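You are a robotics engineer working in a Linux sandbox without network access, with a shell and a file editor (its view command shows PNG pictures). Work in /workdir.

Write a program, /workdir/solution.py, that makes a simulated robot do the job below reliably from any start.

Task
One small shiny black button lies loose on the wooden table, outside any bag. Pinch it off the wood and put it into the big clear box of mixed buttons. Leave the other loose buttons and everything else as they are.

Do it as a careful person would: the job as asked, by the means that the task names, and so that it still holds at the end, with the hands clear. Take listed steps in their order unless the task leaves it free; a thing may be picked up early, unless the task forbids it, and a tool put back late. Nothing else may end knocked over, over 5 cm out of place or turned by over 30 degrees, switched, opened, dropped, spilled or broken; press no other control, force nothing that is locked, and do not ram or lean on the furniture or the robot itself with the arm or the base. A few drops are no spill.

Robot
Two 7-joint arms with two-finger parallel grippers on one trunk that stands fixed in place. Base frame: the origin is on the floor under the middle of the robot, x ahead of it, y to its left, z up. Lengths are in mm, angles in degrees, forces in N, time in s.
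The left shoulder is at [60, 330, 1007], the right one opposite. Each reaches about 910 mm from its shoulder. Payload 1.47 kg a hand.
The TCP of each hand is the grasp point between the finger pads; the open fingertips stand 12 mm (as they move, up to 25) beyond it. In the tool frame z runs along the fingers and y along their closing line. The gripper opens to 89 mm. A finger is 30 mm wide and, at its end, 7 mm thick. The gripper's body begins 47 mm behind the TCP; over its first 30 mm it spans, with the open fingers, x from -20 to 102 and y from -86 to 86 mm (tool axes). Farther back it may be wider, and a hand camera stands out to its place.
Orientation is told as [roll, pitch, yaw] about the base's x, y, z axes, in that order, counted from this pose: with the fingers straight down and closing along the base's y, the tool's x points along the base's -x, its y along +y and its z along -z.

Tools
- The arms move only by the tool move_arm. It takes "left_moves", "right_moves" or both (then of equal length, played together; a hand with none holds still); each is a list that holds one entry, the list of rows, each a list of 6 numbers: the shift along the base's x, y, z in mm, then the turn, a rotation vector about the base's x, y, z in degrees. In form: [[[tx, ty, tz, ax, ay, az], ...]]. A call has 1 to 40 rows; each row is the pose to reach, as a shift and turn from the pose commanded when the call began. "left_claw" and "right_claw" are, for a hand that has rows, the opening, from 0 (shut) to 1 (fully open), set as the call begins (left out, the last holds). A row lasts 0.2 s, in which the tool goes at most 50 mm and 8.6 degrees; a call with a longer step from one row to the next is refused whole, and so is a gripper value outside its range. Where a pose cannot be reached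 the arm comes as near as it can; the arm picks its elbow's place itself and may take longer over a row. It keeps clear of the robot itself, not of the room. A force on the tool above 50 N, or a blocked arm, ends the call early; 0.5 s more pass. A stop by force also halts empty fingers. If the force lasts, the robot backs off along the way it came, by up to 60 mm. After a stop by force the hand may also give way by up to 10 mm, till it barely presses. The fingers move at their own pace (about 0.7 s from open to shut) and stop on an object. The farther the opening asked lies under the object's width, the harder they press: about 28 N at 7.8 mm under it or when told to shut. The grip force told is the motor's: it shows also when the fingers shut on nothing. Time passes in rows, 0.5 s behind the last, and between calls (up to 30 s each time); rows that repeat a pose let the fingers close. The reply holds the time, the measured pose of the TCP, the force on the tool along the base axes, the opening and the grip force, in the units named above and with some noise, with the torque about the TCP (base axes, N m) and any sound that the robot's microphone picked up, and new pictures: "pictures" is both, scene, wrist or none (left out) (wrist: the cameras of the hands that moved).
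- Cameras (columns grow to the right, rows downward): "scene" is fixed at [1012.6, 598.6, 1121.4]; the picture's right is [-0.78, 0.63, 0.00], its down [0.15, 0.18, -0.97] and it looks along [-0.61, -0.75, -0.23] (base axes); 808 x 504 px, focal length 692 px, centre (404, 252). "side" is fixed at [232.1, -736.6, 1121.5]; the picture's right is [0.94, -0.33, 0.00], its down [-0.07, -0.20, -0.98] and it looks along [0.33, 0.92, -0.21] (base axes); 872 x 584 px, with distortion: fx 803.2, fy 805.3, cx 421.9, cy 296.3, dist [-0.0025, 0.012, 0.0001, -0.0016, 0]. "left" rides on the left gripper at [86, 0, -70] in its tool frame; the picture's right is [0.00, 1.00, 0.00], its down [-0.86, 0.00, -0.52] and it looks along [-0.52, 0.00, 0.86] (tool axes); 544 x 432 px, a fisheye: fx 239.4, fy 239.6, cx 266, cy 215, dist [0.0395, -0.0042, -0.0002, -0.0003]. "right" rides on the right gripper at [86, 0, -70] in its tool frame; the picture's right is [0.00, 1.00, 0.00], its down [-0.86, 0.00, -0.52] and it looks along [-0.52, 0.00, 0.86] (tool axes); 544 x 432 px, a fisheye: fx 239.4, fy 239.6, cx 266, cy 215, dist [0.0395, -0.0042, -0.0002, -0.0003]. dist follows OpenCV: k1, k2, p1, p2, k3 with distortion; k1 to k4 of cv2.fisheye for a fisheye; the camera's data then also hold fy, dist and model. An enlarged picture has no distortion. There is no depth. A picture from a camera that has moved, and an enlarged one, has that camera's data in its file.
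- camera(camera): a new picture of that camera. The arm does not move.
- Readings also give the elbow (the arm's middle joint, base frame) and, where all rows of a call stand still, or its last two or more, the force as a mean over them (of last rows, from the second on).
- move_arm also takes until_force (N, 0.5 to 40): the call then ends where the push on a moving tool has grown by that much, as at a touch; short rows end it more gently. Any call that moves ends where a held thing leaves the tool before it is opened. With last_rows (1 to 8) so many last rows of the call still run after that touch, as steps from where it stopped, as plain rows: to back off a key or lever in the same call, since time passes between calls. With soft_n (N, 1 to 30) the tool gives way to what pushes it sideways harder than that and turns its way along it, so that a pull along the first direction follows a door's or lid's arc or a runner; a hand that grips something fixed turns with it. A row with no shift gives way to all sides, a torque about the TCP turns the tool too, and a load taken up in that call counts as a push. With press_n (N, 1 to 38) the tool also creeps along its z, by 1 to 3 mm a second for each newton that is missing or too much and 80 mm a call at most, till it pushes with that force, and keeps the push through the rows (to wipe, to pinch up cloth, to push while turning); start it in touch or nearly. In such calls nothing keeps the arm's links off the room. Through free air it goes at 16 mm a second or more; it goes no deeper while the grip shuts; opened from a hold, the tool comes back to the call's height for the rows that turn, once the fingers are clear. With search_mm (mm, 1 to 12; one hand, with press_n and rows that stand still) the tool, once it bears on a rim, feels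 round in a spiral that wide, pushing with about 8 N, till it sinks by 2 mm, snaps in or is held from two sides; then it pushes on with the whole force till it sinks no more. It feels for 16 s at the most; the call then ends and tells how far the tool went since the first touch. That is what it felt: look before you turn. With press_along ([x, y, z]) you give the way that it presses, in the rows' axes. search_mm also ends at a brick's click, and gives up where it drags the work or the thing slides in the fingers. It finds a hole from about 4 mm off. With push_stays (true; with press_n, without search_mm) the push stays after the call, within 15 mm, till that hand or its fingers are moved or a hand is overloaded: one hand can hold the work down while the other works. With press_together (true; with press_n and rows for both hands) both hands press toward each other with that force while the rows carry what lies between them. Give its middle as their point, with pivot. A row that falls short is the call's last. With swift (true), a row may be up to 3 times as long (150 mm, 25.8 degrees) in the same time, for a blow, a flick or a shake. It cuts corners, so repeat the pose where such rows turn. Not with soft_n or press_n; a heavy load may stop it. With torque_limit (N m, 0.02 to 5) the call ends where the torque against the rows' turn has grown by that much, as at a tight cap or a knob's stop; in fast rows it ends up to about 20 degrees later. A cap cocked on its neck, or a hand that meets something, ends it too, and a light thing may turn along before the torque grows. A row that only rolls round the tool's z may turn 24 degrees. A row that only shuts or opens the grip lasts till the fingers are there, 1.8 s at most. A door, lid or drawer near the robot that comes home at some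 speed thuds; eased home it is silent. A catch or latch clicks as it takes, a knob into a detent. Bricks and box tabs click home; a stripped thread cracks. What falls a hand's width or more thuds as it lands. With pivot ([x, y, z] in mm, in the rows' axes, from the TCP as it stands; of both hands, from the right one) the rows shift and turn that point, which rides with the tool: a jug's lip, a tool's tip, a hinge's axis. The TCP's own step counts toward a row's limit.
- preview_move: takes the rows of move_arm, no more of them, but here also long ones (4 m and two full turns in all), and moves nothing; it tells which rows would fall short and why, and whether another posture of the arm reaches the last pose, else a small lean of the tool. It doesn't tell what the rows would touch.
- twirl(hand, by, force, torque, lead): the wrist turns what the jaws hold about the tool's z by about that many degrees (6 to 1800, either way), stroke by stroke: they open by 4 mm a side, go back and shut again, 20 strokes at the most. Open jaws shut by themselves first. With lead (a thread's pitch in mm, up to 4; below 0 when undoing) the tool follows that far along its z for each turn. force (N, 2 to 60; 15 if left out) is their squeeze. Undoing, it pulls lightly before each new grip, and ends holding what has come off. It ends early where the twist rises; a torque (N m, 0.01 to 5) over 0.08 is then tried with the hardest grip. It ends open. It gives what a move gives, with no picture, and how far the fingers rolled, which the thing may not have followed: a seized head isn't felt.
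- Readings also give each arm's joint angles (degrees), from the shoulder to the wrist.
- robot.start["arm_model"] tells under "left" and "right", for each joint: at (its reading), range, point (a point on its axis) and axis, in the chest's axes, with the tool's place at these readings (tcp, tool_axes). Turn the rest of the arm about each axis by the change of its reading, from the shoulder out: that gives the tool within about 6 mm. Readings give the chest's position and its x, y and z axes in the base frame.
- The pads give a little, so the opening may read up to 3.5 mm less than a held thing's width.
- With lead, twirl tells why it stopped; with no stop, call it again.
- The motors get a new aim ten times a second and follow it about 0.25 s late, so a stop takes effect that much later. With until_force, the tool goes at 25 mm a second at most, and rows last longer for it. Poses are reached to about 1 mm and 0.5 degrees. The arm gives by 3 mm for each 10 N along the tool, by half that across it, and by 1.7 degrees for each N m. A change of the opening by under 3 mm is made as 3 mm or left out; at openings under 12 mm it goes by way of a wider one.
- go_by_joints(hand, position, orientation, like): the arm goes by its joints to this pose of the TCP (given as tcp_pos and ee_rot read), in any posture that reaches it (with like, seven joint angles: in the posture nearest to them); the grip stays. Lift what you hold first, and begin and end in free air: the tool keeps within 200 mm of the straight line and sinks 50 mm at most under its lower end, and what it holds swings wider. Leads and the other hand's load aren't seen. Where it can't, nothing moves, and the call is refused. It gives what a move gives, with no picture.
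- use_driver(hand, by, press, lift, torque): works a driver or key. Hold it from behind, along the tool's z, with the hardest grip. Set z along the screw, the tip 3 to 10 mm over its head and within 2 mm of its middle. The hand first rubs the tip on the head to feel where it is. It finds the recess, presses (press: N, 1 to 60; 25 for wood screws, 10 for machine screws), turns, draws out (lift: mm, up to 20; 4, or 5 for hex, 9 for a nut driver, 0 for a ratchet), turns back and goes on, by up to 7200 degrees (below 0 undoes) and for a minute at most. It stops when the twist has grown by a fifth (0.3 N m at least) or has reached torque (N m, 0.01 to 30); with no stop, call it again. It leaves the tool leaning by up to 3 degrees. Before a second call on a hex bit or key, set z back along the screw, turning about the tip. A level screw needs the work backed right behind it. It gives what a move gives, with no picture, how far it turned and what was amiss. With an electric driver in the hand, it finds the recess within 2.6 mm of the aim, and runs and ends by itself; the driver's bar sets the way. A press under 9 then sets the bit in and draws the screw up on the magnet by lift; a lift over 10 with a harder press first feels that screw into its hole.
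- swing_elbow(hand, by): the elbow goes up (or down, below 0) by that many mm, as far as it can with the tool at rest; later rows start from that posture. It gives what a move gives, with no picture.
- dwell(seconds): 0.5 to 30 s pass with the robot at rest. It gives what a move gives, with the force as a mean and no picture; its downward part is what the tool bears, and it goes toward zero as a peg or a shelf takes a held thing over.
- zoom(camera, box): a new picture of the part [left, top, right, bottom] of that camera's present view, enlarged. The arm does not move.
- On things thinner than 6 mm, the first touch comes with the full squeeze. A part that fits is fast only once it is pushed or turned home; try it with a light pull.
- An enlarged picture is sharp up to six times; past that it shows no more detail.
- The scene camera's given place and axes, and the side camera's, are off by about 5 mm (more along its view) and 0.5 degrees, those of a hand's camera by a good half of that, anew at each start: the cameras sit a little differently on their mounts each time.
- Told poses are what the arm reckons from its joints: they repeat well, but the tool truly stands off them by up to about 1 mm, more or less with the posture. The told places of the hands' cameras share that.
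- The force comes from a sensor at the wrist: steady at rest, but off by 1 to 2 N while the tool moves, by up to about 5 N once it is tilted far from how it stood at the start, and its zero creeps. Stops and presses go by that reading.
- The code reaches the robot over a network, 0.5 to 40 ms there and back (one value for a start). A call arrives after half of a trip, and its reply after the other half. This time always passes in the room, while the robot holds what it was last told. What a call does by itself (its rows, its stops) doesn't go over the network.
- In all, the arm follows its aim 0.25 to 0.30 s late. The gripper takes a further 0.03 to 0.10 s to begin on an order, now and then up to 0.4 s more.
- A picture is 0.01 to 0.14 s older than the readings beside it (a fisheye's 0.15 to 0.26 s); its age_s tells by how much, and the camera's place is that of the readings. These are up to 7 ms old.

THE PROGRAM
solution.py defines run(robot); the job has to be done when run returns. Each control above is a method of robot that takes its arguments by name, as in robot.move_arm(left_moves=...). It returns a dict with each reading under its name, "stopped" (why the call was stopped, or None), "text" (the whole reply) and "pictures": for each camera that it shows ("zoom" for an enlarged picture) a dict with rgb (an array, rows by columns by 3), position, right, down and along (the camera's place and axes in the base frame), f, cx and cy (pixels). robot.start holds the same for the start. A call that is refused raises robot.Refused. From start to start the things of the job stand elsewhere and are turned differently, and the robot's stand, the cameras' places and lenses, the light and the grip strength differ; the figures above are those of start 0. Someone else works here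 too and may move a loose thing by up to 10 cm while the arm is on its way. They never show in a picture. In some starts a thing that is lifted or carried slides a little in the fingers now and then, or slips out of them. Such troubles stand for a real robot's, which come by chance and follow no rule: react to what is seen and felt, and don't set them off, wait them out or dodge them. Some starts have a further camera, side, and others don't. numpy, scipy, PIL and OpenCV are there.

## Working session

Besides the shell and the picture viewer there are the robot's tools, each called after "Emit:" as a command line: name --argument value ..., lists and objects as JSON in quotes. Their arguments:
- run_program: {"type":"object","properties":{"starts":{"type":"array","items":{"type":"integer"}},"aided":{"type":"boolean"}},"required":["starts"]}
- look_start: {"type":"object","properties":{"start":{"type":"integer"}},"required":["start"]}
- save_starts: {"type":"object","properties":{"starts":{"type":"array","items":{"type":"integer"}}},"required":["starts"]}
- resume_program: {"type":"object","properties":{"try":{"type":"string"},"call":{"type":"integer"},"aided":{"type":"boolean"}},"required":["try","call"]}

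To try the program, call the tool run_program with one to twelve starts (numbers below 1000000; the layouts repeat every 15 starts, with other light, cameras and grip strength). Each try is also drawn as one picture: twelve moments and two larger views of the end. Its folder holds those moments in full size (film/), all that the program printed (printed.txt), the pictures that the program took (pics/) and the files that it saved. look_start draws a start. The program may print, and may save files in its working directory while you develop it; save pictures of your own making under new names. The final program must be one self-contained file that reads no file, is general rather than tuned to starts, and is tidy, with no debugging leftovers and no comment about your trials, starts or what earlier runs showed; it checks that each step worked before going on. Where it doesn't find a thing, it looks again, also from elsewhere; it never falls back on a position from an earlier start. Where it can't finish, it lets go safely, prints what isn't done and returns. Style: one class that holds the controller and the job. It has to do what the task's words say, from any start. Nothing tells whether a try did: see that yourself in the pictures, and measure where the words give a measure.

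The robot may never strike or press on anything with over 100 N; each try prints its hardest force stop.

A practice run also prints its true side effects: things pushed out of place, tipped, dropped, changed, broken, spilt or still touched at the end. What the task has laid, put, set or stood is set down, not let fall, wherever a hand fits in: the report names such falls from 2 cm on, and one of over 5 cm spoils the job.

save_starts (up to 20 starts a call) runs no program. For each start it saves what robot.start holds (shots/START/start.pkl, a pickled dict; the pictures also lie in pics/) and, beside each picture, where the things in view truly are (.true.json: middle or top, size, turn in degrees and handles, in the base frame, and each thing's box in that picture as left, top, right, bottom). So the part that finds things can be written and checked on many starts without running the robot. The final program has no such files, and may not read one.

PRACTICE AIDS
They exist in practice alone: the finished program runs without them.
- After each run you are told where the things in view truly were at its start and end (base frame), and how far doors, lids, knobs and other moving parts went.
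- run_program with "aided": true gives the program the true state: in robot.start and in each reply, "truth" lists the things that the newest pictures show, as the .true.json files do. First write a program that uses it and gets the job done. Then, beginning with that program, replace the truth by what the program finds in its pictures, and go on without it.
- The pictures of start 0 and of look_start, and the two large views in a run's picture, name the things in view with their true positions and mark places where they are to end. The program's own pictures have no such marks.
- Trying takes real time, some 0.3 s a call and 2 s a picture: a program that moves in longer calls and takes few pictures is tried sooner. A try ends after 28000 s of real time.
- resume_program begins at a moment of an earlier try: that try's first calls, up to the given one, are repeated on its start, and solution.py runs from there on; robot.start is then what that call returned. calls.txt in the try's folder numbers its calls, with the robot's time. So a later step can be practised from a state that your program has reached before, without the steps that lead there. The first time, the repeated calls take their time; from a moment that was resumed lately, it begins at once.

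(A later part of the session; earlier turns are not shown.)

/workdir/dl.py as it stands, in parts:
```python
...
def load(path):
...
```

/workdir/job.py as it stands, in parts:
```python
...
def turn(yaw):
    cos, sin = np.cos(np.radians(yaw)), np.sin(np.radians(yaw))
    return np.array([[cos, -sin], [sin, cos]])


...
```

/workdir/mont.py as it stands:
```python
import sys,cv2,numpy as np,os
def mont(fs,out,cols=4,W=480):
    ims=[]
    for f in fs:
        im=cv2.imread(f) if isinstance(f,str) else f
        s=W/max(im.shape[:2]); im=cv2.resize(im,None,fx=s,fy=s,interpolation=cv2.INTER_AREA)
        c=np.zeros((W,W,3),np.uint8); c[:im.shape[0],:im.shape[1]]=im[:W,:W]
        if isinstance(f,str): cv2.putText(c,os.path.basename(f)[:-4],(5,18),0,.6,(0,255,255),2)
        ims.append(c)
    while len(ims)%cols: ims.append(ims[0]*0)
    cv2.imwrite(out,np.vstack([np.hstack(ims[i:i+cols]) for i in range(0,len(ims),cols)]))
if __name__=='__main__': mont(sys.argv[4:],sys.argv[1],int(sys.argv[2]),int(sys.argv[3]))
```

View /workdir/start0/pics/000_scene.png

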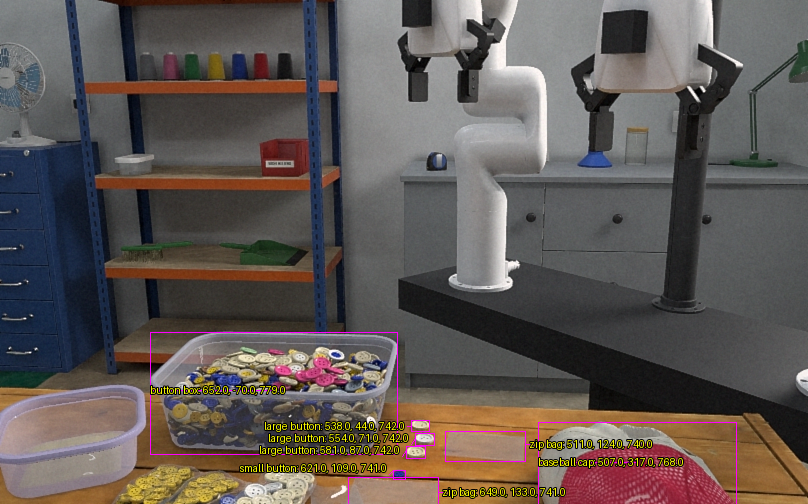

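```bash
cd /workdir; python3 - <<'E'
import pickle,cv2,numpy as np,mont
ims=[]
for r in ['runs/042_start71','runs/042_start73']:
    pics,tr=pickle.load(open(r+'/x.pkl','rb'))
    for k in (0,-1):
        ims.append(cv2.imdecode(pics[k],1)[...,::-1].copy())
print([i.shape for i in ims])
mont.mont(ims,'v/m.png',2,700)
E
cat runs/042_start7*/printed.txt; cat runs/041*/printed.txt
```

```text
[(544, 544, 3), (544, 544, 3), (544, 544, 3), (544, 544, 3)]
h=56 F=0.1 still 0,0,0,0 wiggle 3,0,0,0,0 top=63 after 0,0,0,0,0,0 | -49 15 69 5 > -59 11 60 171 > -58 11 60 171 | path 1
h=59 F=0.2 still 0,0,0,0 wiggle 0,0,0,0,0 top=62 after 0,0,0,0,0,0 | -2 -3 70 12 > -9 -2 59 145 > -15 -3 55 125 | path 9
h=63 F=-0.1 still 0,0,0,0 wiggle 1,0,0,0,0 top=62 slip after 0,0,0,0,0,0 | -79 -44 40 49 > -79 -45 39 59 > -81 -45 33 101 | path 7
h=67 F=0.4 still 0,0,0,0 wiggle 0,0,0,0,0 top=63 after 0,0,0,0,0,0 | -7 -10 68 3 > -7 -10 63 35 > -5 -12 62 46 | path 4
```

View /workdir/v/m.png

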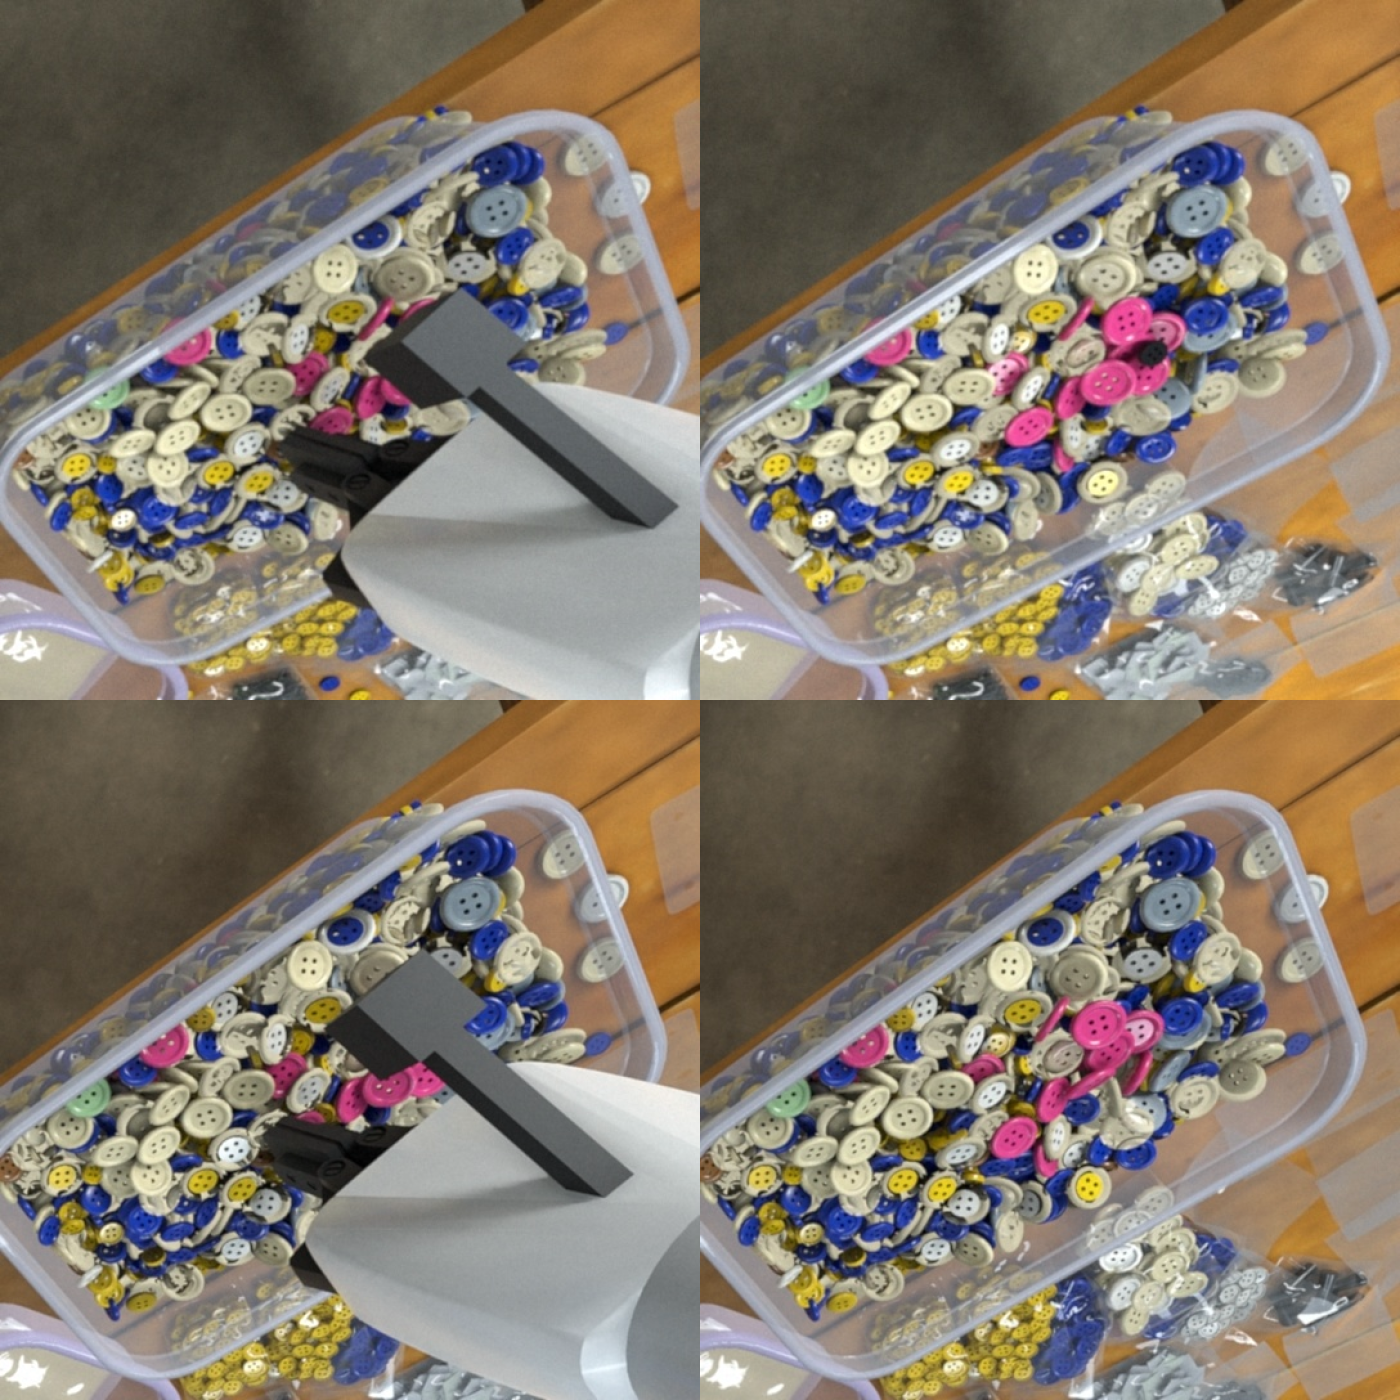

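```bash
cd /workdir; python3 t59.py 2>&1 | cut -c1-200 | tail -90; sed -n 74,100p runs/040_start101/calls.txt | cut -c1-170
```

```text
004_start1 - [-68. -16.  50.   5.] t 3 d 8 end [49. 23.]
004_start2 - [-65. -14.  49.  21.] t 3 d 14 end [46. 32.]
004_start3 - [-66. -15.  49.  11.] t 3 d 3 end [51. 18.]
004_start4 - [-103.    3.   43.   46.] t 19 d 13 end [ 32. 123.]
004_start5 - [-74. -17.  46.  19.] t 3 d 4 end [43. 21.]
004_start6 - [-67. -16.  50.  19.] t 3 d 2 end [51. 14.]
008_start10 - [-67. -12.  49.  13.] t 8 d 21 end [44. 41.]
008_start12 - [-65. -10.  51.  33.] t 8 d 23 end [50. 45.]
008_start13 - [-65.  -9.  49.  17.] t 8 d 7 end [52. 29.]
008_start14 - [-63.  -4.  49.  89.] t 8 d 4 end [51. 62.]
008_start21 - [-69.  -9.  92.   0.] t 15 d 44 end [52. 31.]
008_start9 - [-66.  -9.  51.  39.] t 8 d 3 end [52. 28.]
009_start0 - [-63.  27.  47. 127.] t 15 d 4 end [ 47. 137.]
009_start6 - [-64.  15.  43.  22.] t 16 d 6 end [39. 27.]
010_start1 - [-79.  14.  46. 150.] t 16 d 23 end [ 23. 148.]
010_start4 - [-95.  55.  47.   8.] t 12 d 2 end [46. 34.]
010_start7 - [-65. -28.  50.  61.] t 16 d 9 end [44. 75.]
011_start10 - [-79.  -5.  45.  38.] t 29 d 2 end [44. 28.]
011_start19 - [-70.  13.  50.  67.] t 28 d 20 end [32. 63.]
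011_start22 - [-69.  -9.  48.  76.] t 30 d 12 end [ 38. 112.]
011_start25 - [-64.  -8.  48.  39.] t 29 d 9 end [51.  8.]
011_start28 - [-79.   1.  45.  23.] t 29 d 8 end [ 45. 146.]
011_start9 - [-75. -23.  44.  46.] t 29 d 4 end [41. 41.]
012_start11 - [-69.   3.  53.  27.] t 57 d 45 end [ 11. 155.]
012_start15 - [-58.   4.  55.  22.] t 18 d 16 end [39. 48.]
012_start16 - [-69.  -0.  57.  78.] t 51 d 18 end [40. 33.]
012_start17 - [-78. -14.  50.  19.] t 18 d 8 end [ 42. 117.]
012_start18 - [-81. -10.  49.  11.] t 17 d 5 end [44. 45.]
012_start22 - [-67. -20.  54.  12.] t 17 d 12 end [44. 63.]
013_start11 - [-70.   1.  53.  25.] t 23 d 8 end [46. 74.]
013_start16 - [-67.   5.  53.  60.] t 23 d 12 end [44. 46.]
013_start18 - [-78.  -9.  50.  34.] t 22 d 12 end [40. 38.]
013_start20 - [-67.  -9.  53.  34.] t 22 d 26 end [34. 61.]
013_start23 - [-81.   4.  49.  92.] t 33 d 12 end [ 37. 109.]
013_start24 - [-78. -18.  48. 152.] t 23 d 5 end [ 44. 135.]
013_start26 - [-110.    1.   15.   86.] t 29 d 6 end [ 9. 90.]
013_start27 - [-85. -29.  49. 129.] t 30 d 3 end [ 47. 121.]
014_start23 - [-76. -14.  47. 161.] t 22 d 12 end [43. 38.]
014_start26 - [-67.  -2.  51.  41.] t 23 d 14 end [43. 42.]
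014_start27 - [-76. -19.  48.  18.] t 23 d 7 end [41. 51.]
014_start29 - [-78. -13.  51.  57.] t 22 d 23 end [30. 62.]
014_start30 - [-77.   1.  48.  68.] t 22 d 4 end [44. 67.]
014_start31 - [-71.  12.  53.  19.] t 22 d 11 end [43. 34.]
014_start32 - [-74. -11.  53.  58.] t 22 d 51 end [ 48. 128.]
014_start4 - [  0. -74.  -7.  53.  65.] [  0. -74.  -7.  53.  65.] [   2. -113.    6.   59.   94.] [   4. -112.    9.    9.   83.]
015_start13 - [-30. -26.  52.  22.] t 22 d 4 end [51. 15.]
015_start30 - [-53. -13.  52. 113.] t 22 d 2 end [ 51. 104.]
015_start31 - [-46.   2.  57.  39.] t 21 d 5 end [55. 19.]
015_start33 - [-28. -20.  58. 144.] t 22 d 8 end [ 51. 145.]
015_start35 - [-44.  16.  51.  42.] t 22 d 8 end [45. 95.]
015_start36 - [-44.   6.  59.  12.] t 22 d 16 end [49. 52.]
015_start37 - [-64.   3.  49. 154.] t 23 d 11 end [ 39. 152.]
017_start4 - [ 5. 20. 48. 55.] t 23 d 2 end [47. 60.]
018_start13 - [ 4. 11. 61. 31.] t 22 d 1 end [60. 40.]
018_start30 - [ 2.  2. 61. 26.] t 22 d 2 end [59. 11.]
018_start35 - [  9.  25.  52. 137.] t 22 d 3 end [ 50. 157.]
018_start37 - [-40.  34.  52.  92.] t 22 d 4 end [49. 59.]
018_start39 - [ 9.  3. 51. 37.] t 21 d 11 end [ 56. 132.]
023_start29 - [  0. -84. -31.  49. 163.] [  5. -88. -27.  48.  24.] [   6. -321. -120. -291.   81.] [  22. -608. -364. -734.   90.]
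023_start30 - [ 14.   3.  54. 147.] t 32 d 3 end [ 52. 157.]
023_start35 - [-14. -34.  52. 113.] t 31 d 7 end [ 45. 100.]
023_start37 - [  0. -42.   2.  61.  85.] [  7. -45.   3.  58. 109.] [ 22. -38.  67.  20.  41.] [ 24. -38.  67.  20.  41.]
023_start39 - [-0. -8. 54. 21.] t 40 d 2 end [53. 19.]
023_start4 - [17. 36. 58. 36.] t 33 d 5 end [56. 25.]
026_start13 graze [-15.   6.  61.  19.] t 69 d 11 end [60. 19.]
026_start29 graze [12.  9. 51. 13.] t 84 d 5 end [47. 17.]
026_start30 graze [ 15.   5.  48. 176.] t 54 d 2 end [ 48. 173.]
026_start35 graze [-34. -23.  52.  13.] t 22 d 1 end [52. 26.]
026_start37 graze [ 6. 14. 61. 32.] t 68 d 5 end [59. 30.]
026_start4 graze [-55.  -4.  55. 119.] t 114 d 16 end [ 43. 125.]
027_start13 graze [-46.  17.  49. 117.] t 22 d 1 end [ 48. 116.]
027_start29 graze [-64.   8.  61.  55.] t 38 d 15 end [50. 38.]
027_start30 graze [-17.  20.  60. 122.] t 22 d 2 end [ 59. 123.]
027_start35 graze [-50.   4.  59.  48.] t 23 d 2 end [59. 54.]
027_start37 graze [ 2. 18. 63.  6.] t 22 d 5 end [58. 27.]
027_start4 graze [-13.  10.  57.  45.] t 22 d 2 end [55. 64.]
74 101.4 s move_arm
75 102.5 s dwell
76 102.5 s camera
77 102.5 s zoom
78 104.4 s move_arm
79 110.5 s move_arm
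80 111.5 s dwell
81 111.6 s camera
82 111.6 s zoom
83 113.3 s move_arm
84 115.0 s move_arm
85 116.1 s dwell
86 116.1 s camera
87 116.1 s zoom
88 116.9 s move_arm
89 118.6 s move_arm
90 119.6 s dwell
91 119.7 s camera
92 124.3 s move_arm
93 125.3 s dwell
94 125.4 s camera
95 127.3 s move_arm
96 129.5 s move_arm
97 131.8 s move_arm
98 132.7 s move_arm
99 134.8 s move_arm
100 135.8 s dwell
```

```bash
cd /workdir; python3 - <<'E'
import pickle,numpy as np,glob
np.set_printoptions(suppress=True,precision=1,linewidth=200)
for r in sorted(glob.glob('runs/042*')):
    pics,tr=pickle.load(open(r+'/x.pkl','rb')); T=np.array(tr); T[:,0]-=T[0,0]; print(r); print(T.T)
E
ls runs/028_start47 runs/029_start47 runs/032_start47; cat runs/028_start47/printed.txt | cut -c1-300; tail -30 runs/028_start47/solution.py; head -c 1500 runs/042_start71/pics/000_scene.json
```

```text
runs/042_start71
[[  0.    5.7   8.8  22.4  34.9  47.4  60.   72.5  85.1]
 [-49.2 -59.2 -57.8 -57.8 -57.8 -57.8 -57.8 -57.8 -57.8]
 [ 15.   10.9  10.9  10.9  10.9  10.9  10.9  10.9  10.9]
 [ 69.   60.   60.   60.   60.   60.   60.   60.   60. ]
 [  5.  171.  171.  171.  171.  171.  171.  171.  171. ]]
runs/042_start73
[[  0.    4.8   8.8  22.5  35.1  47.7  60.4  73.   85.6]
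 [ -1.6  -8.6 -10.8 -14.3 -15.  -15.  -15.  -15.  -15. ]
 [ -2.8  -2.4  -3.   -3.5  -2.8  -2.8  -2.8  -2.8  -2.8]
 [ 70.   59.   59.   56.   56.   56.   55.   55.   55. ]
 [ 12.  145.  145.  131.  129.  125.  125.  125.  125. ]]
runs/042_start75
[[  0.    5.1   8.6  22.2  34.7  47.2  59.8  72.3  84.9]
 [-78.6 -79.3 -79.3 -79.3 -80.7 -80.7 -80.7 -80.7 -80.7]
 [-43.9 -44.6 -44.6 -44.6 -44.6 -44.6 -44.6 -44.6 -44.6]
 [ 40.   39.   33.   33.   33.   33.   33.   33.   33. ]
 [ 49.   59.   80.   79.  101.  101.  101.  101.  101. ]]
runs/042_start76
[[  0.    4.8   8.   21.6  34.1  46.7  59.2  71.8  84.3]
 [ -7.2  -6.5  -5.9  -5.2  -5.2  -5.2  -5.2  -5.2  -5.2]
 [ -9.8 -10.5 -11.2 -11.9 -11.9 -11.9 -11.9 -11.9 -11.9]
 [ 68.   63.   62.   62.   62.   62.   62.   61.   62. ]
 [  3.   35.   46.   46.   46.   45.   46.   47.   46. ]]
runs/028_start47:
calls.txt
film
film.png
log.pkl
log.txt
pics
printed.txt
solution.py

runs/029_start47:
calls.txt
film
film.png
pics
printed.txt
seq.pkl
solution.py

runs/032_start47:
calls.txt
film
film.png
pics
printed.txt
solution.py
Not done: the black button is not in the box, since it was heard to fall and was not found again.
top=71 .....! .top=64 pinch:ok carry:ok set_down:ok(64) .table_is_clear:NO(h=275 w=24.4 out=162 heap=64.0)
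            return o
        return f
def _trace(cls, name, px, show=False):
    g = getattr(cls, name) if cls else globals()[name]
    def w(*a, **k):
        r = g(*a, **k)
        with np.printoptions(precision=1, suppress=True):
            extra = ""
            if name in ("carry", "set_down", "pinch", "table_is_clear"):
                j = a[0]; extra = f"h={j.tip_height():.0f} w={j.state['left_gripper_width']} out={j.outside_box(j.tcp()[:2]):.0f} heap={j.heap_top}"
                px.short.append(f"{name}:{(f'ok({j.heap_top:.0f})' if name == 'set_down' else 'ok') if r else 'NO(' + extra + ')'}")
            if name == "stirred": px.short.append("." if r < .25 else "!")
            if name == "measure_heap":
                j = a[0]; extra = f"top={j.heap_top:.0f}"; px.short.append(extra if r else "heap:NO")
            if name == "buttons_on_table":
                if r: print("   >> seen", [{k: v for k, v in b.items() if k != "picture"} for b in r], file=px.f, flush=True)
            else: print("   >>", name, np.array(r).round(0).tolist() if name == "route" else r, extra, file=px.f, flush=True)
        return r
    if cls: setattr(cls, name, w)
    else: globals()[name] = w
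def run(robot):
    px = _Proxy(robot); px.short = []
    for n in ("stirred", "measure_heap", "plan_pinch", "route", "buttons_on_table", "carry", "set_down", "pinch", "table_is_clear"): _trace(ButtonJob, n, px)
    for n in ("between_jaws", "fit_box", "table_height"): _trace(None, n, px)
    try: _run(px)
    finally:
        print(" ".join(px.short).replace(". ", "."))
        for t, n, k, o in px.log:
            for p in o.get("pictures", {}).values(): p["rgb"] = cv2.imencode(".jpg", p["rgb"], [1, 97])[1]
        pickle.dump(px.log, open("log.pkl", "wb"))
{"position": [823.4, 70.8, 1732.5], "right": [-0.078, 0.997, 0.0], "down": [0.9467, 0.0741, -0.3134], "along": [-0.3124, -0.0244, -0.9496], "f": 525.4, "cx": 404.0, "cy": 252.0, "age_s": 0.029}
```

```bash
cd /workdir; python3 - <<'E'
import pickle,numpy as np,glob,job as J
np.set_printoptions(suppress=True,precision=1,linewidth=200)
L=pickle.load(open('runs/028_start47/log.pkl','rb'))
box=[t for t in L[0][3]['truth'] if t['name']=='button box']
print(box)
c=np.array(box[0]['centre'][:2]) if box else np.array([690,-50]); R=J.turn(-44)
on=False
for i,(t,n,k,o) in enumerate(L):
    if 'set_down' in t: on=True
    if on and i<110:
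        b=[x for x in o.get('truth') or [] if x['name']=='small button' and x['size'][0]==12]
        print(i,t[:50],n,o.get('time_s'),o.get('heard'),[( (np.array(x['centre'][:2])-c)@R, x['centre'][2]-740,x['tilt']) for x in b])
E
for s in 101 109 106; do echo $s; grep -n "" runs/040_start$s/calls.txt | sed -n '$p'; done
```

```text
[{'name': 'button box', 'centre': [722.0, -70.0, 779.0], 'size': [262.0, 178.0, 78.0], 'yaw': -44.0, 'tilt': 0, 'foot_top_z': [740.0, 818.0]}]
73 w/set_down/feel_down move_arm 103.8 None [(array([-1.3,  4.3]), 74.0, 19), (array([-145.9,  107.9]), 1.0, 0)]
74 w/set_down/let_go/stay move_arm 105.5 None [(array([3.6, 6.3]), 57.0, 141), (array([-145.9,  107.9]), 1.0, 0)]
75 w/set_down/let_go/rise move_arm 107.8 None [(array([2.9, 5.6]), 57.0, 151), (array([-145.9,  107.9]), 1.0, 0)]
76 w/set_down/let_go/rise move_arm 108.7 None [(array([3.6, 4.9]), 56.0, 155), (array([-145.9,  107.9]), 1.0, 0)]
77 w/table_is_clear/wait_for_rest/look_from/travel move_arm 110.9 None [(array([-19.8,  40.7]), 218.0, 137), (array([-145.9,  107.9]), 1.0, 0)]
78 w/table_is_clear/wait_for_rest/look_from/look dwell 111.9 None [(array([-22.3, -21.5]), 438.0, 134), (array([-145.9,  107.9]), 1.0, 0)]
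79 w/table_is_clear/wait_for_rest/look_from/look camera None None [(array([-22.3, -21.5]), 438.0, 134), (array([-145.9,  107.9]), 1.0, 0)]
80 w/table_is_clear/wait_for_rest/look dwell 127.4 thud, thud [(array([-136.4, -600.2]), -739.0, 0), (array([-145.9,  107.9]), 1.0, 0)]
81 w/table_is_clear/wait_for_rest/look camera None None [(array([-136.4, -600.2]), -739.0, 0), (array([-145.9,  107.9]), 1.0, 0)]
82 let_go/stay move_arm 128.9 None [(array([-136.4, -600.2]), -739.0, 0), (array([-145.9,  107.9]), 1.0, 0)]
83 search/sightings/look dwell 129.9 None [(array([-136.4, -600.2]), -739.0, 0), (array([-145.9,  107.9]), 1.0, 0)]
84 search/sightings/look camera None None [(array([-136.4, -600.2]), -739.0, 0), (array([-145.9,  107.9]), 1.0, 0)]
85 search/sightings/scan/w/buttons_on_table/enlarge zoom None None [(array([-136.4, -600.2]), -739.0, 0), (array([-145.9,  107.9]), 1.0, 0)]
86 search/sightings/scan/w/buttons_on_table/enlarge zoom None None [(array([-136.4, -600.2]), -739.0, 0), (array([-145.9,  107.9]), 1.0, 0)]
87 search/sightings/scan/w/buttons_on_table/enlarge zoom None None [(array([-136.4, -600.2]), -739.0, 0), (array([-145.9,  107.9]), 1.0, 0)]
88 search/sightings/scan/w/buttons_on_table/enlarge zoom None None [(array([-136.4, -600.2]), -739.0, 0), (array([-145.9,  107.9]), 1.0, 0)]
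89 search/sightings/scan/w/buttons_on_table/enlarge zoom None None [(array([-136.4, -600.2]), -739.0, 0), (array([-145.9,  107.9]), 1.0, 0)]
90 search/sightings/scan/w/buttons_on_table/enlarge zoom None None [(array([-136.4, -600.2]), -739.0, 0), (array([-145.9,  107.9]), 1.0, 0)]
91 search/sightings/scan/w/buttons_on_table/enlarge zoom None None [(array([-136.4, -600.2]), -739.0, 0), (array([-145.9,  107.9]), 1.0, 0)]
92 search/sightings/scan/w/buttons_on_table/enlarge zoom None None [(array([-136.4, -600.2]), -739.0, 0), (array([-145.9,  107.9]), 1.0, 0)]
93 search/sightings/look_from/travel move_arm 132.4 None [(array([-136.4, -600.2]), -739.0, 0), (array([-145.9,  107.9]), 1.0, 0)]
94 search/sightings/look_from/look dwell 133.4 None [(array([-136.4, -600.2]), -739.0, 0), (array([-145.9,  107.9]), 1.0, 0)]
95 search/sightings/look_from/look camera None None [(array([-136.4, -600.2]), -739.0, 0), (array([-145.9,  107.9]), 1.0, 0)]
96 search/sightings/scan/w/buttons_on_table/enlarge zoom None None [(array([-136.4, -600.2]), -739.0, 0), (array([-145.9,  107.9]), 1.0, 0)]
97 search/sightings/scan/w/buttons_on_table/enlarge zoom None None [(array([-136.4, -600.2]), -739.0, 0), (array([-145.9,  107.9]), 1.0, 0)]
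98 search/sightings/scan/w/buttons_on_table/enlarge zoom None None [(array([-136.4, -600.2]), -739.0, 0), (array([-145.9,  107.9]), 1.0, 0)]
99 search/sightings/scan/w/buttons_on_table/enlarge zoom None None [(array([-136.4, -600.2]), -739.0, 0), (array([-145.9,  107.9]), 1.0, 0)]
100 search/sightings/scan/w/buttons_on_table/enlarge zoom None None [(array([-136.4, -600.2]), -739.0, 0), (array([-145.9,  107.9]), 1.0, 0)]
101 search/sightings/scan/w/buttons_on_table/enlarge zoom None None [(array([-136.4, -600.2]), -739.0, 0), (array([-145.9,  107.9]), 1.0, 0)]
102 search/sightings/scan/w/buttons_on_table/enlarge zoom None None [(array([-136.4, -600.2]), -739.0, 0), (array([-145.9,  107.9]), 1.0, 0)]
103 search/sightings/scan/w/buttons_on_table/enlarge zoom None None [(array([-136.4, -600.2]), -739.0, 0), (array([-145.9,  107.9]), 1.0, 0)]
104 search/sightings/look_from/travel move_arm 135.9 None [(array([-136.4, -600.2]), -739.0, 0), (array([-145.9,  107.9]), 1.0, 0)]
105 search/sightings/look_from/look dwell 136.9 None [(array([-136.4, -600.2]), -739.0, 0), (array([-145.9,  107.9]), 1.0, 0)]
106 search/sightings/look_from/look camera None None [(array([-136.4, -600.2]), -739.0, 0), (array([-145.9,  107.9]), 1.0, 0)]
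107 search/sightings/scan/w/buttons_on_table/enlarge zoom None None [(array([-136.4, -600.2]), -739.0, 0), (array([-145.9,  107.9]), 1.0, 0)]
108 search/sightings/scan/w/buttons_on_table/enlarge zoom None None [(array([-136.4, -600.2]), -739.0, 0), (array([-145.9,  107.9]), 1.0, 0)]
109 search/sightings/scan/w/buttons_on_table/enlarge zoom None None [(array([-136.4, -600.2]), -739.0, 0), (array([-145.9,  107.9]), 1.0, 0)]
101
194:194 203.0 s move_arm
109
519:519 490.6 s move_arm
106
87:87 143.1 s zoom
```

```bash
cd /workdir; for s in 101 109; do echo $s; awk '{printf "%s:%s:%s  ", $1,$2,substr($4,1,4)}' runs/040_start$s/calls.txt | cut -c1-2600; echo; done; ls runs/040_start101/film runs/040_start109/film
```

```text
101
1:3.4:move  2:5.8:go_b  3:7.0:move  4:8.1:dwel  5:8.1:came  6:10.1:move  7:11.1:dwel  8:11.1:came  9:17.6:dwel  10:17.6:came  11:20.9:move  12:21.9:dwel  13:21.9:came  14:24.1:move  15:25.6:move  16:26.6:dwel  17:26.6:came  18:29.5:move  19:31.0:move  20:32.0:dwel  21:32.0:came  22:34.4:move  23:35.1:move  24:36.1:dwel  25:36.1:came  26:39.5:move  27:40.2:move  28:41.2:dwel  29:41.2:came  30:44.0:move  31:44.7:move  32:45.7:dwel  33:45.7:came  34:48.6:move  35:49.6:dwel  36:49.7:came  37:65.2:dwel  38:65.2:came  39:67.1:move  40:68.2:dwel  41:68.2:came  42:70.1:move  43:71.1:dwel  44:71.1:came  45:72.4:dwel  46:72.4:came  47:72.4:zoom  48:74.2:move  49:75.2:dwel  50:75.2:came  51:75.2:zoom  52:76.4:move  53:82.5:move  54:83.6:dwel  55:83.6:came  56:83.6:zoom  57:84.6:move  58:86.3:move  59:87.3:dwel  60:87.4:came  61:87.4:zoom  62:88.2:move  63:89.7:move  64:90.7:dwel  65:90.8:came  66:93.3:move  67:95.8:move  68:98.1:move  69:99.2:move  70:100.2:dwel  71:100.2:came  72:100.2:zoom  73:100.3:zoom  74:101.4:move  75:102.5:dwel  76:102.5:came  77:102.5:zoom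  78:104.4:move  79:110.5:move  80:111.5:dwel  81:111.6:came  82:111.6:zoom  83:113.3:move  84:115.0:move  85:116.1:dwel  86:116.1:came  87:116.1:zoom  88:116.9:move  89:118.6:move  90:119.6:dwel  91:119.7:came  92:124.3:move  93:125.3:dwel  94:125.4:came  95:127.3:move  96:129.5:move  97:131.8:move  98:132.7:move  99:134.8:move  100:135.8:dwel  101:135.8:came  102:151.3:dwel  103:151.3:came  104:166.9:dwel  105:166.9:came  106:168.4:move  107:169.4:dwel  108:169.5:came  109:169.5:zoom  110:169.6:zoom  111:169.7:zoom  112:169.7:zoom  113:169.8:zoom  114:169.9:zoom  115:169.9:zoom  116:170.0:zoom  117:171.2:move  118:172.2:dwel  119:172.3:came  120:172.3:zoom  121:172.4:zoom  122:172.5:zoom  123:172.6:zoom  124:172.7:zoom  125:172.8:zoom  126:172.8:zoom  127:174.3:move  128:175.3:dwel  129:175.3:came  130:175.4:zoom  131:175.5:zoom  132:175.6:zoom  133:175.7:zoom  134:175.8:zoom  135:175.8:zoom  136:175.9:zoom  137:176.0:zoom  138:178.9:move  139:179.9:dwel  140:179.9:came  141:180.0:zoom  142:180.1:zoom  143:180.1:zoom  144:180.2:zoom  145:180.3:zoom  146:180.4:zoom  147:180.5:zoom  148:180.6:zoom  149:182.5:move  150:183.5:dwel  151:183.6:came  152:183.6:zoom  153:183.7:zoom  154:183.8:zoom  155:183.9:zoom  156:183.9:zoom  157:184.0:zoom  158:184.1:zoom  159:187.2:move  160:188.2:dwel  161:188.2:came  162:188.2:zoom  163:188.3:zoom  164:188.4:zoom  165:188.5:zoom  166:188.6:zoom  167:188.7:zoom  168:190.6:move  169:191.7:dwel  170:191.7:came  171:191.7:zoom  172:191.8:zoom  173:191.9:zoom  174:192.0:zoom

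109
1:3.7:move  2:5.3:go_b  3:7.3:move  4:8.3:dwel  5:8.3:came  6:9.4:move  7:10.4:dwel  8:10.5:came  9:17.1:dwel  10:17.1:came  11:21.3:move  12:22.3:dwel  13:22.3:came  14:25.1:move  15:26.7:move  16:27.7:dwel  17:27.7:came  18:30.7:move  19:32.3:move  20:33.3:dwel  21:33.3:came  22:36.5:move  23:37.2:move  24:38.2:dwel  25:38.2:came  26:40.8:move  27:41.6:move  28:42.6:dwel  29:42.6:came  30:45.4:move  31:47.0:move  32:48.0:dwel  33:48.0:came  34:49.6:move  35:51.9:move  36:52.9:dwel  37:52.9:came  38:68.4:dwel  39:68.4:came  40:69.6:move  41:70.6:dwel  42:70.6:came  43:72.6:move  44:73.6:dwel  45:73.6:came  46:74.8:dwel  47:74.8:came  48:74.8:zoom  49:76.5:move  50:77.5:dwel  51:77.5:came  52:77.5:zoom  53:79.0:move  54:84.9:move  55:85.9:dwel  56:85.9:came  57:85.9:zoom  58:86.9:move  59:88.7:move  60:89.7:dwel  61:89.7:came  62:89.8:zoom  63:90.6:move  64:92.1:move  65:93.1:dwel  66:93.1:came  67:96.6:move  68:99.2:move  69:101.6:move  70:102.3:move  71:103.3:dwel  72:103.3:came  73:103.4:zoom  74:104.6:move  75:105.6:dwel  76:105.6:came  77:105.6:zoom  78:107.0:move  79:113.1:move  80:114.1:dwel  81:114.1:came  82:114.1:zoom  83:115.7:move  84:118.1:move  85:119.2:move  86:120.2:dwel  87:120.2:came  88:120.2:zoom  89:120.2:zoom  90:120.2:zoom  91:120.3:zoom  92:120.3:zoom  93:122.1:move  94:123.1:dwel  95:123.1:came  96:123.1:zoom  97:124.5:move  98:125.5:dwel  99:125.5:came  100:125.5:zoom  101:127.5:move  102:133.6:move  103:134.6:dwel  104:134.6:came  105:134.6:zoom  106:135.6:move  107:137.4:move  108:138.4:dwel  109:138.4:came  110:138.4:zoom  111:139.3:move  112:141.6:move  113:142.6:dwel  114:142.6:came  115:146.5:move  116:147.5:dwel  117:147.5:came  118:149.5:move  119:152.5:move  120:154.8:move  121:155.6:move  122:158.4:move  123:159.4:dwel  124:159.4:came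  125:174.9:dwel  126:174.9:came  127:190.4:dwel  128:190.4:came  129:192.8:move  130:193.8:dwel  131:193.8:came  132:193.8:zoom  133:193.9:zoom  134:193.9:zoom  135:194.0:zoom  136:194.1:zoom  137:194.1:zoom  138:194.2:zoom  139:194.2:zoom  140:195.6:move  141:196.6:dwel  142:196.6:came  143:196.6:zoom  144:196.7:zoom  145:196.7:zoom  146:196.8:zoom  147:196.9:zoom  148:196.9:zoom  149:197.0:zoom  150:197.0:zoom  151:198.4:move  152:199.4:dwel  153:199.4:came  154:199.4:zoom  155:199.5:zoom  156:199.6:zoom  157:199.6:zoom  158:199.7:zoom  159:199.8:zoom  160:199.8:zoom  161:199.9:zoom  162:202.8:move  163:203.8:dwel  164:203.8:came  165:203.8:zoom  166:203.9:zoom  167:204.0:zoom  168:204.0:zoom  169:204.1:zoom  170:204.2:zoom  171:204.2:zoom  172:206.5:move  173:207.6:dwel  174:207.6:came

runs/040_start101/film:
00_0s.png
01_11s.png
02_30s.png
03_40s.png
04_65s.png
05_83s.png
06_93s.png
07_111s.png
08_124s.png
09_151s.png
10_187s.png
11_203s.png

runs/040_start109/film:
00_0s.png
01_22s.png
02_47s.png
03_74s.png
04_97s.png
05_126s.png
06_158s.png
07_216s.png
08_273s.png
09_323s.png
10_402s.png
11_491s.png
```

```bash
cd /workdir; python3 mont.py v/m.png 3 560 runs/040_start101/pics/101_left.png runs/040_start101/pics/103_left.png runs/040_start101/pics/105_left.png runs/040_start109/pics/124_left.png runs/040_start109/pics/126_left.png runs/040_start109/pics/128_left.png 2>&1 | tail -2; python3 - <<'E'
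import cv2,numpy as np
for s,ns in ((101,(101,103,105)),(109,(124,126,128))):
    im=[cv2.GaussianBlur(cv2.imread(f'/workdir/runs/040_start{s}/pics/{n}_left.png').astype(np.float32),(0,0),1.0) for n in ns]
    out=[im[0]]+[np.clip(np.abs(im[i+1]-im[i])*4,0,255) for i in range(2)]
    cv2.imwrite(f'/workdir/v/d{s}.png',np.hstack(out))
cv2.imwrite('/workdir/v/m.png',np.vstack([cv2.imread(f'/workdir/v/d{s}.png') for s in (101,109)]))
E
```

```text
            ^^^^^^^^
AttributeError: 'NoneType' object has no attribute 'shape'[ WARN:0@0.007] global loadsave.cpp:275 findDecoder imread_('/workdir/runs/040_start101/pics/101_left.png'): can't open/read file: check file path/integrity
Traceback (most recent call last):
  File "<stdin>", line 3, in <module>
AttributeError: 'NoneType' object has no attribute 'astype'
```

View /workdir/v/m.png

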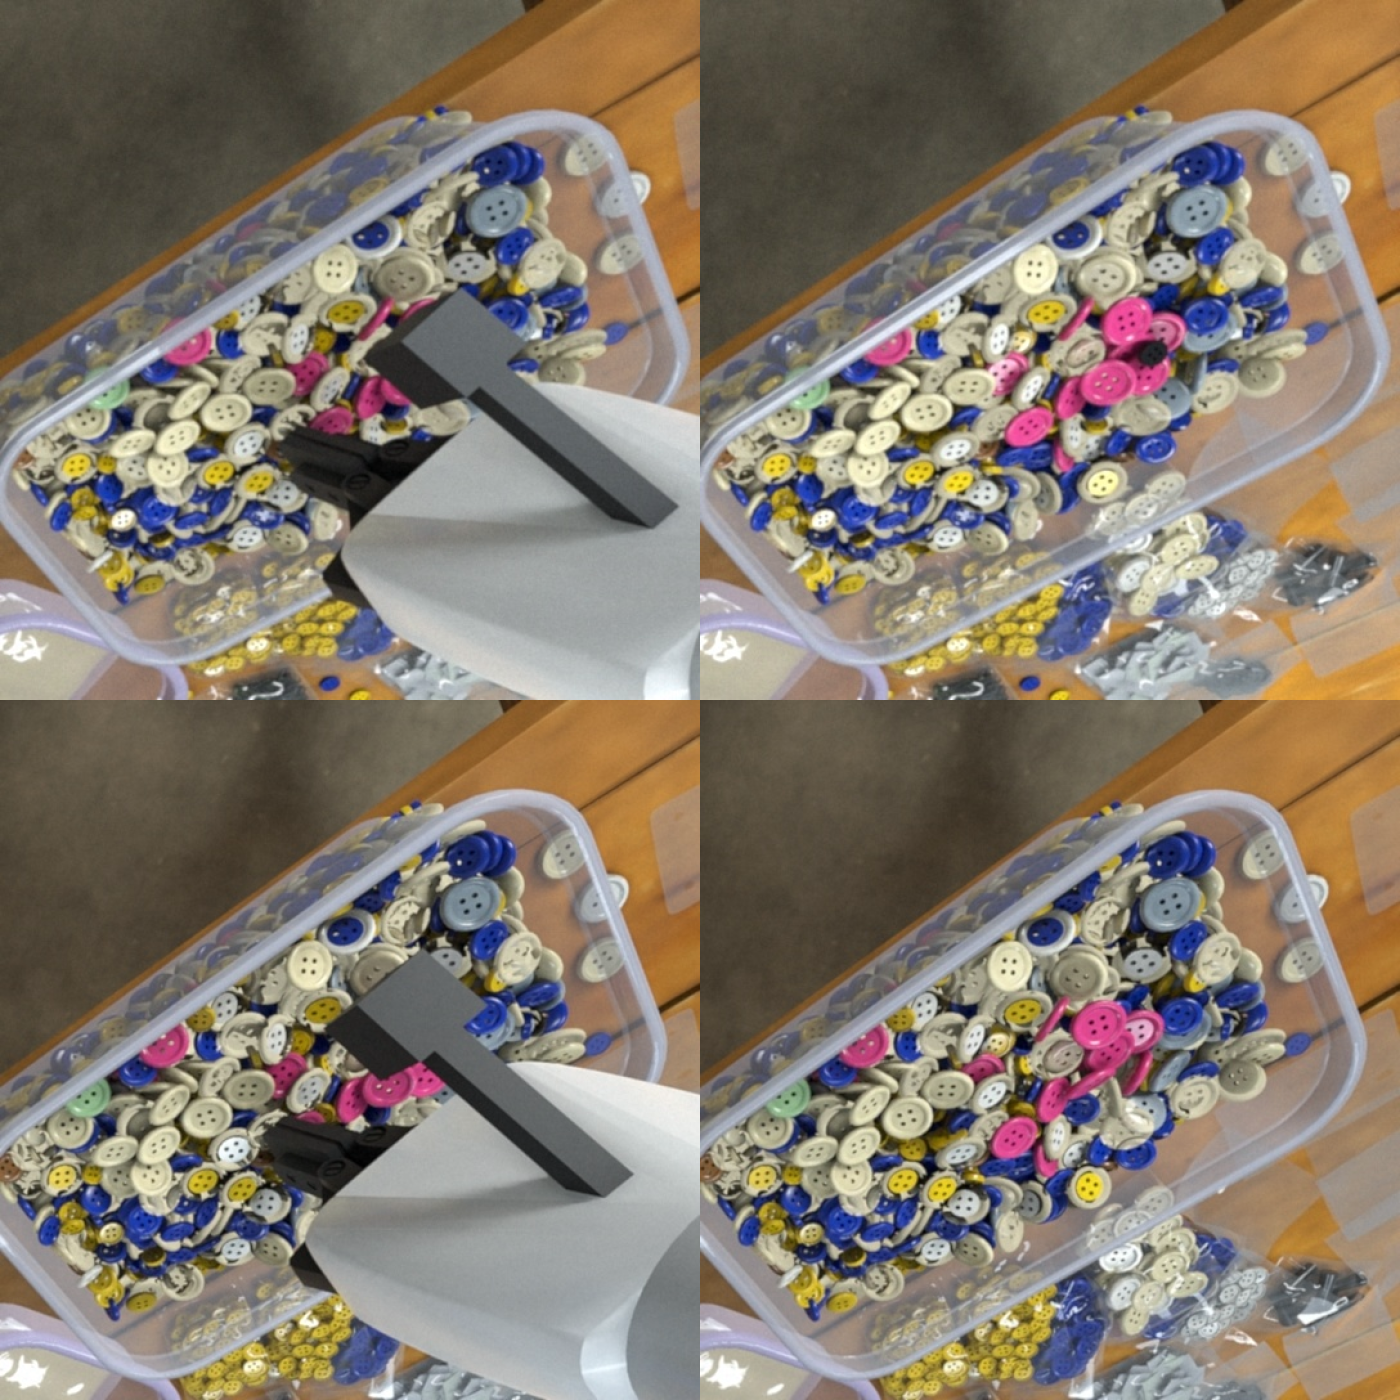

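```bash
cd /workdir; for s in 101 109; do ls runs/040_start$s/pics | grep -E "(left|right).png" | tr '\n' ' ' | cut -c1-900; echo; done
```

```text
000_left.png 000_right.png 006_left.png 010_left.png 013_right.png 016_left.png 021_left.png 026_left.png 031_left.png 036_left.png 041_left.png 044_left.png 047_left.png 050_left.png 054_left.png 056_left.png 060_left.png 067_left.png 072_left.png 078_right.png 086_left.png 091_left.png 098_left.png 103_left.png 109_right.png 113_right.png 121_left.png 124_left.png 127_left.png 130_left.png 141_left.png 151_left.png 163_left.png 174_left.png 185_left.png 194_left.png 202_left.png 212_left.png 

000_left.png 000_right.png 006_left.png 010_left.png 013_right.png 017_left.png 022_left.png 027_left.png 031_left.png 036_left.png 041_left.png 046_left.png 049_left.png 052_left.png 056_left.png 058_left.png 062_left.png 069_left.png 074_left.png 080_right.png 088_left.png 092_left.png 098_left.png 105_left.png 113_left.png 118_left.png 124_left.png 129_left.png 135_right.png 138_right.png 147_left.png 150_left.png 153_left.png 156_left.png 167_left.png 178_left.png 190_left.png 200_left.png 209_left.png 218_left.png 230_left.png 241_left.png 251_left.png 260_left.png 268_left.png 280_left.png 291_left.png 302_left.png 311_left.png 320_left.png 331_left.png 338_left.png 342_left.png 353_left.png 364_left.png 375_left.png 387_left.png 397_left.png 403_left.png 411_left.png 419_left.png 427_left.png 432_left.png 441_left.png 445_left.png 454_left.png 460_left.png 468_left.png 476_left.pn
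```

```bash
cd /workdir; python3 - <<'E'
import cv2,numpy as np
rows=[]
for s,ns in ((101,(121,124,127)),(109,(147,150,153))):
    im=[cv2.GaussianBlur(cv2.imread(f'/workdir/runs/040_start{s}/pics/{n}_left.png').astype(np.float32),(0,0),0.7) for n in ns]
    out=[im[0]]+[np.clip(np.abs(im[i+1]-im[i])*4,0,255) for i in range(2)]
    rows.append(np.hstack(out))
cv2.imwrite('/workdir/v/m.png',np.vstack(rows))
E
```

```text
[ WARN:0@0.078] global loadsave.cpp:1063 imwrite_ Unsupported depth image for selected encoder is fallbacked to CV_8U.
```

View /workdir/v/m.png

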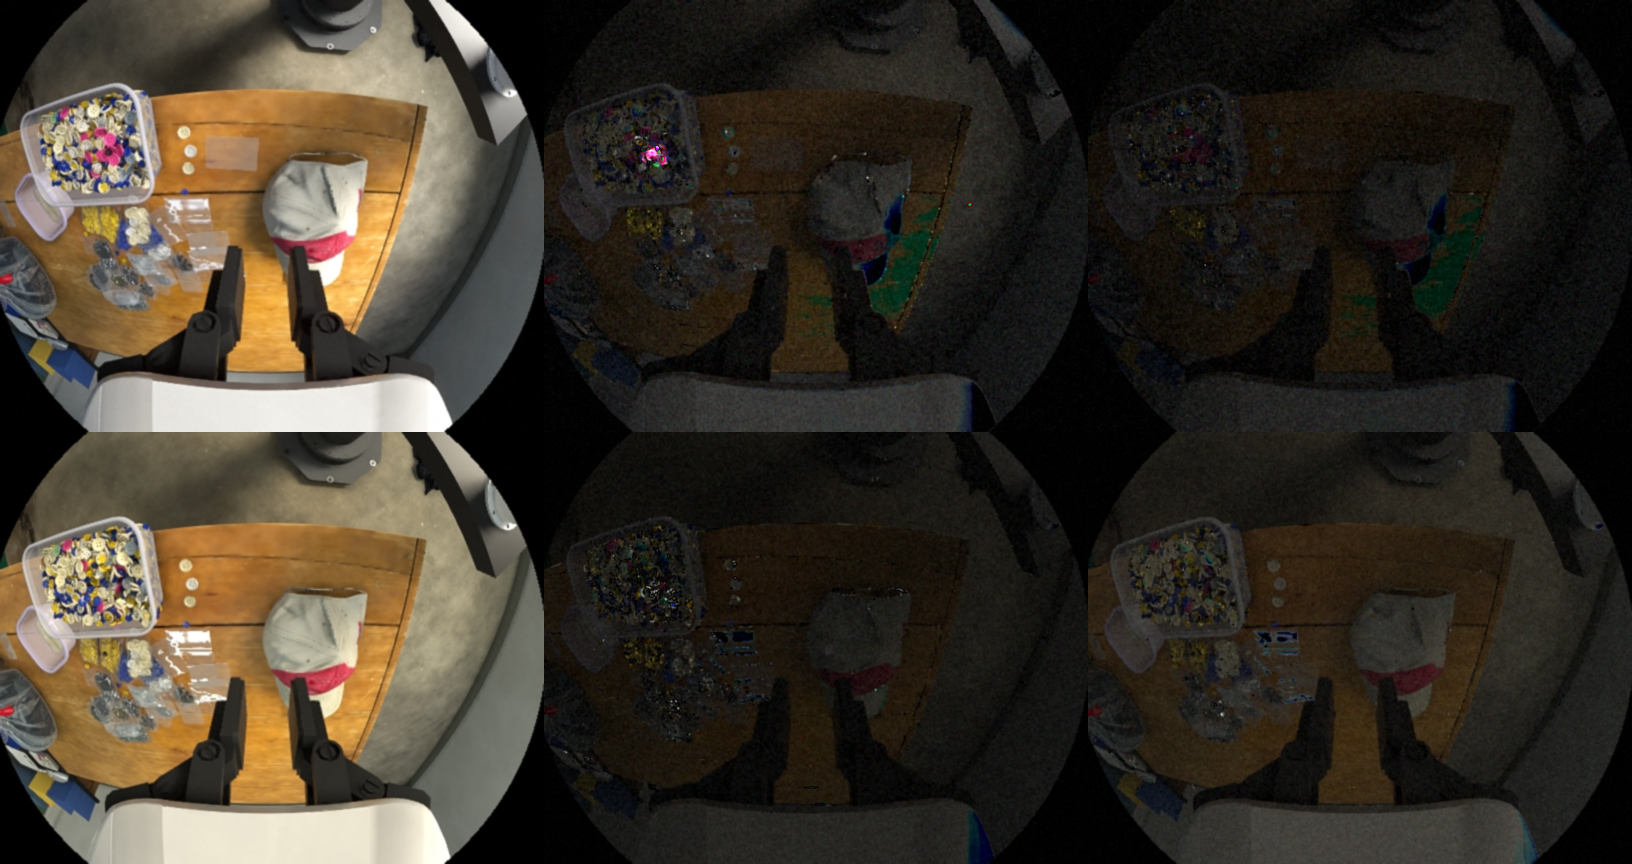

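```bash
cd /workdir; python3 - <<'E'
import pickle
L=pickle.load(open('runs/028_start47/log.pkl','rb'))
seen={}
for t,n,k,o in L[:12]:
    for x in o.get('truth') or []: seen[(x['name'],tuple(x['centre']))]=x
for x in seen.values(): print(x['name'],x['centre'],x['size'],x.get('tilt'))
E
cat exp10.py | head -40
```

```text
small button [536.0, 95.0, 741.0] [12.0, 12.0, 3.0] 0
button box [722.0, -70.0, 779.0] [262.0, 178.0, 78.0] 0

def run(robot):
    j = ButtonJob(robot); j.get_ready(); j.survey()
    T = {}
    def upd():
        j.look()
    def b():
        r = robot.camera(camera="left")["truth"]
        x = [t["centre"] for t in r if t["name"]=="small button" and t["size"][0]==12.0]
        return np.array(x[0]) if x else None
    big = [np.array(t["centre"][:2]) for t in robot.camera(camera="left")["truth"] if t["name"] == "large button"]
    big = sorted([p for p in big if j.outside_box(p) > 20 and ((p - j.box[0]) @ turn(j.box[1]))[0] < -140], key=lambda p: p[0])[:3]
    print(big)
    su = j.step_up
    def w(): w0 = j.opening(); su(); print(f"[step {w0} h={j.tip_height():.1f} w={j.opening()}]", end=" ")
    j.step_up = w
    k = 0
    for goal, d in ((big[0], (2, -2)), (big[1], (0, 0)), (big[2], (-3, 0)), (big[1], (3, 3)), (None, None)):
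        for _ in range(6):
            button = j.search()
            if not button:
                print("not found", b()); p = j.look_from(LOOKOUTS[0][0]); z = j.enlarge(p, j.last_place, 60.0, j.table_z); k += 1
                pickle.dump((z, j.last_place, j.table_z), open(f"nf{k}.pkl", "wb"))
                button = {"place": j.last_place}
                return
            print(f"free={button['free']:.2f} {b()}", end=" ")
            ok = j.pinch(button); print(ok, f"h={j.tip_height():.1f} w={j.opening()} yaw={j.state['left_ee_rot'][2]}")
            if ok: break
            j.last_place = j.tcp()[:2]; j.let_go()
        else: return
        j.missed_yaws = []
        if goal is None: break
        off = b()[:2] - j.tcp()[:2]; y0 = j.yaw
        j.rise()
        off = turn((315) - y0) @ off
        j.travel(j.over(goal + d - off, HOVER), 315); k += 1
        j.feel_down(-20); j.last_place = goal + d; j.let_go()
        j.look_from(LOOKOUTS[0][1])
    print(j.carry(), j.set_down(), j.table_is_clear())
import pickleTraceback (most recent call last):
  File "<stdin>", line 6, in <module>
KeyError: 'size'
```

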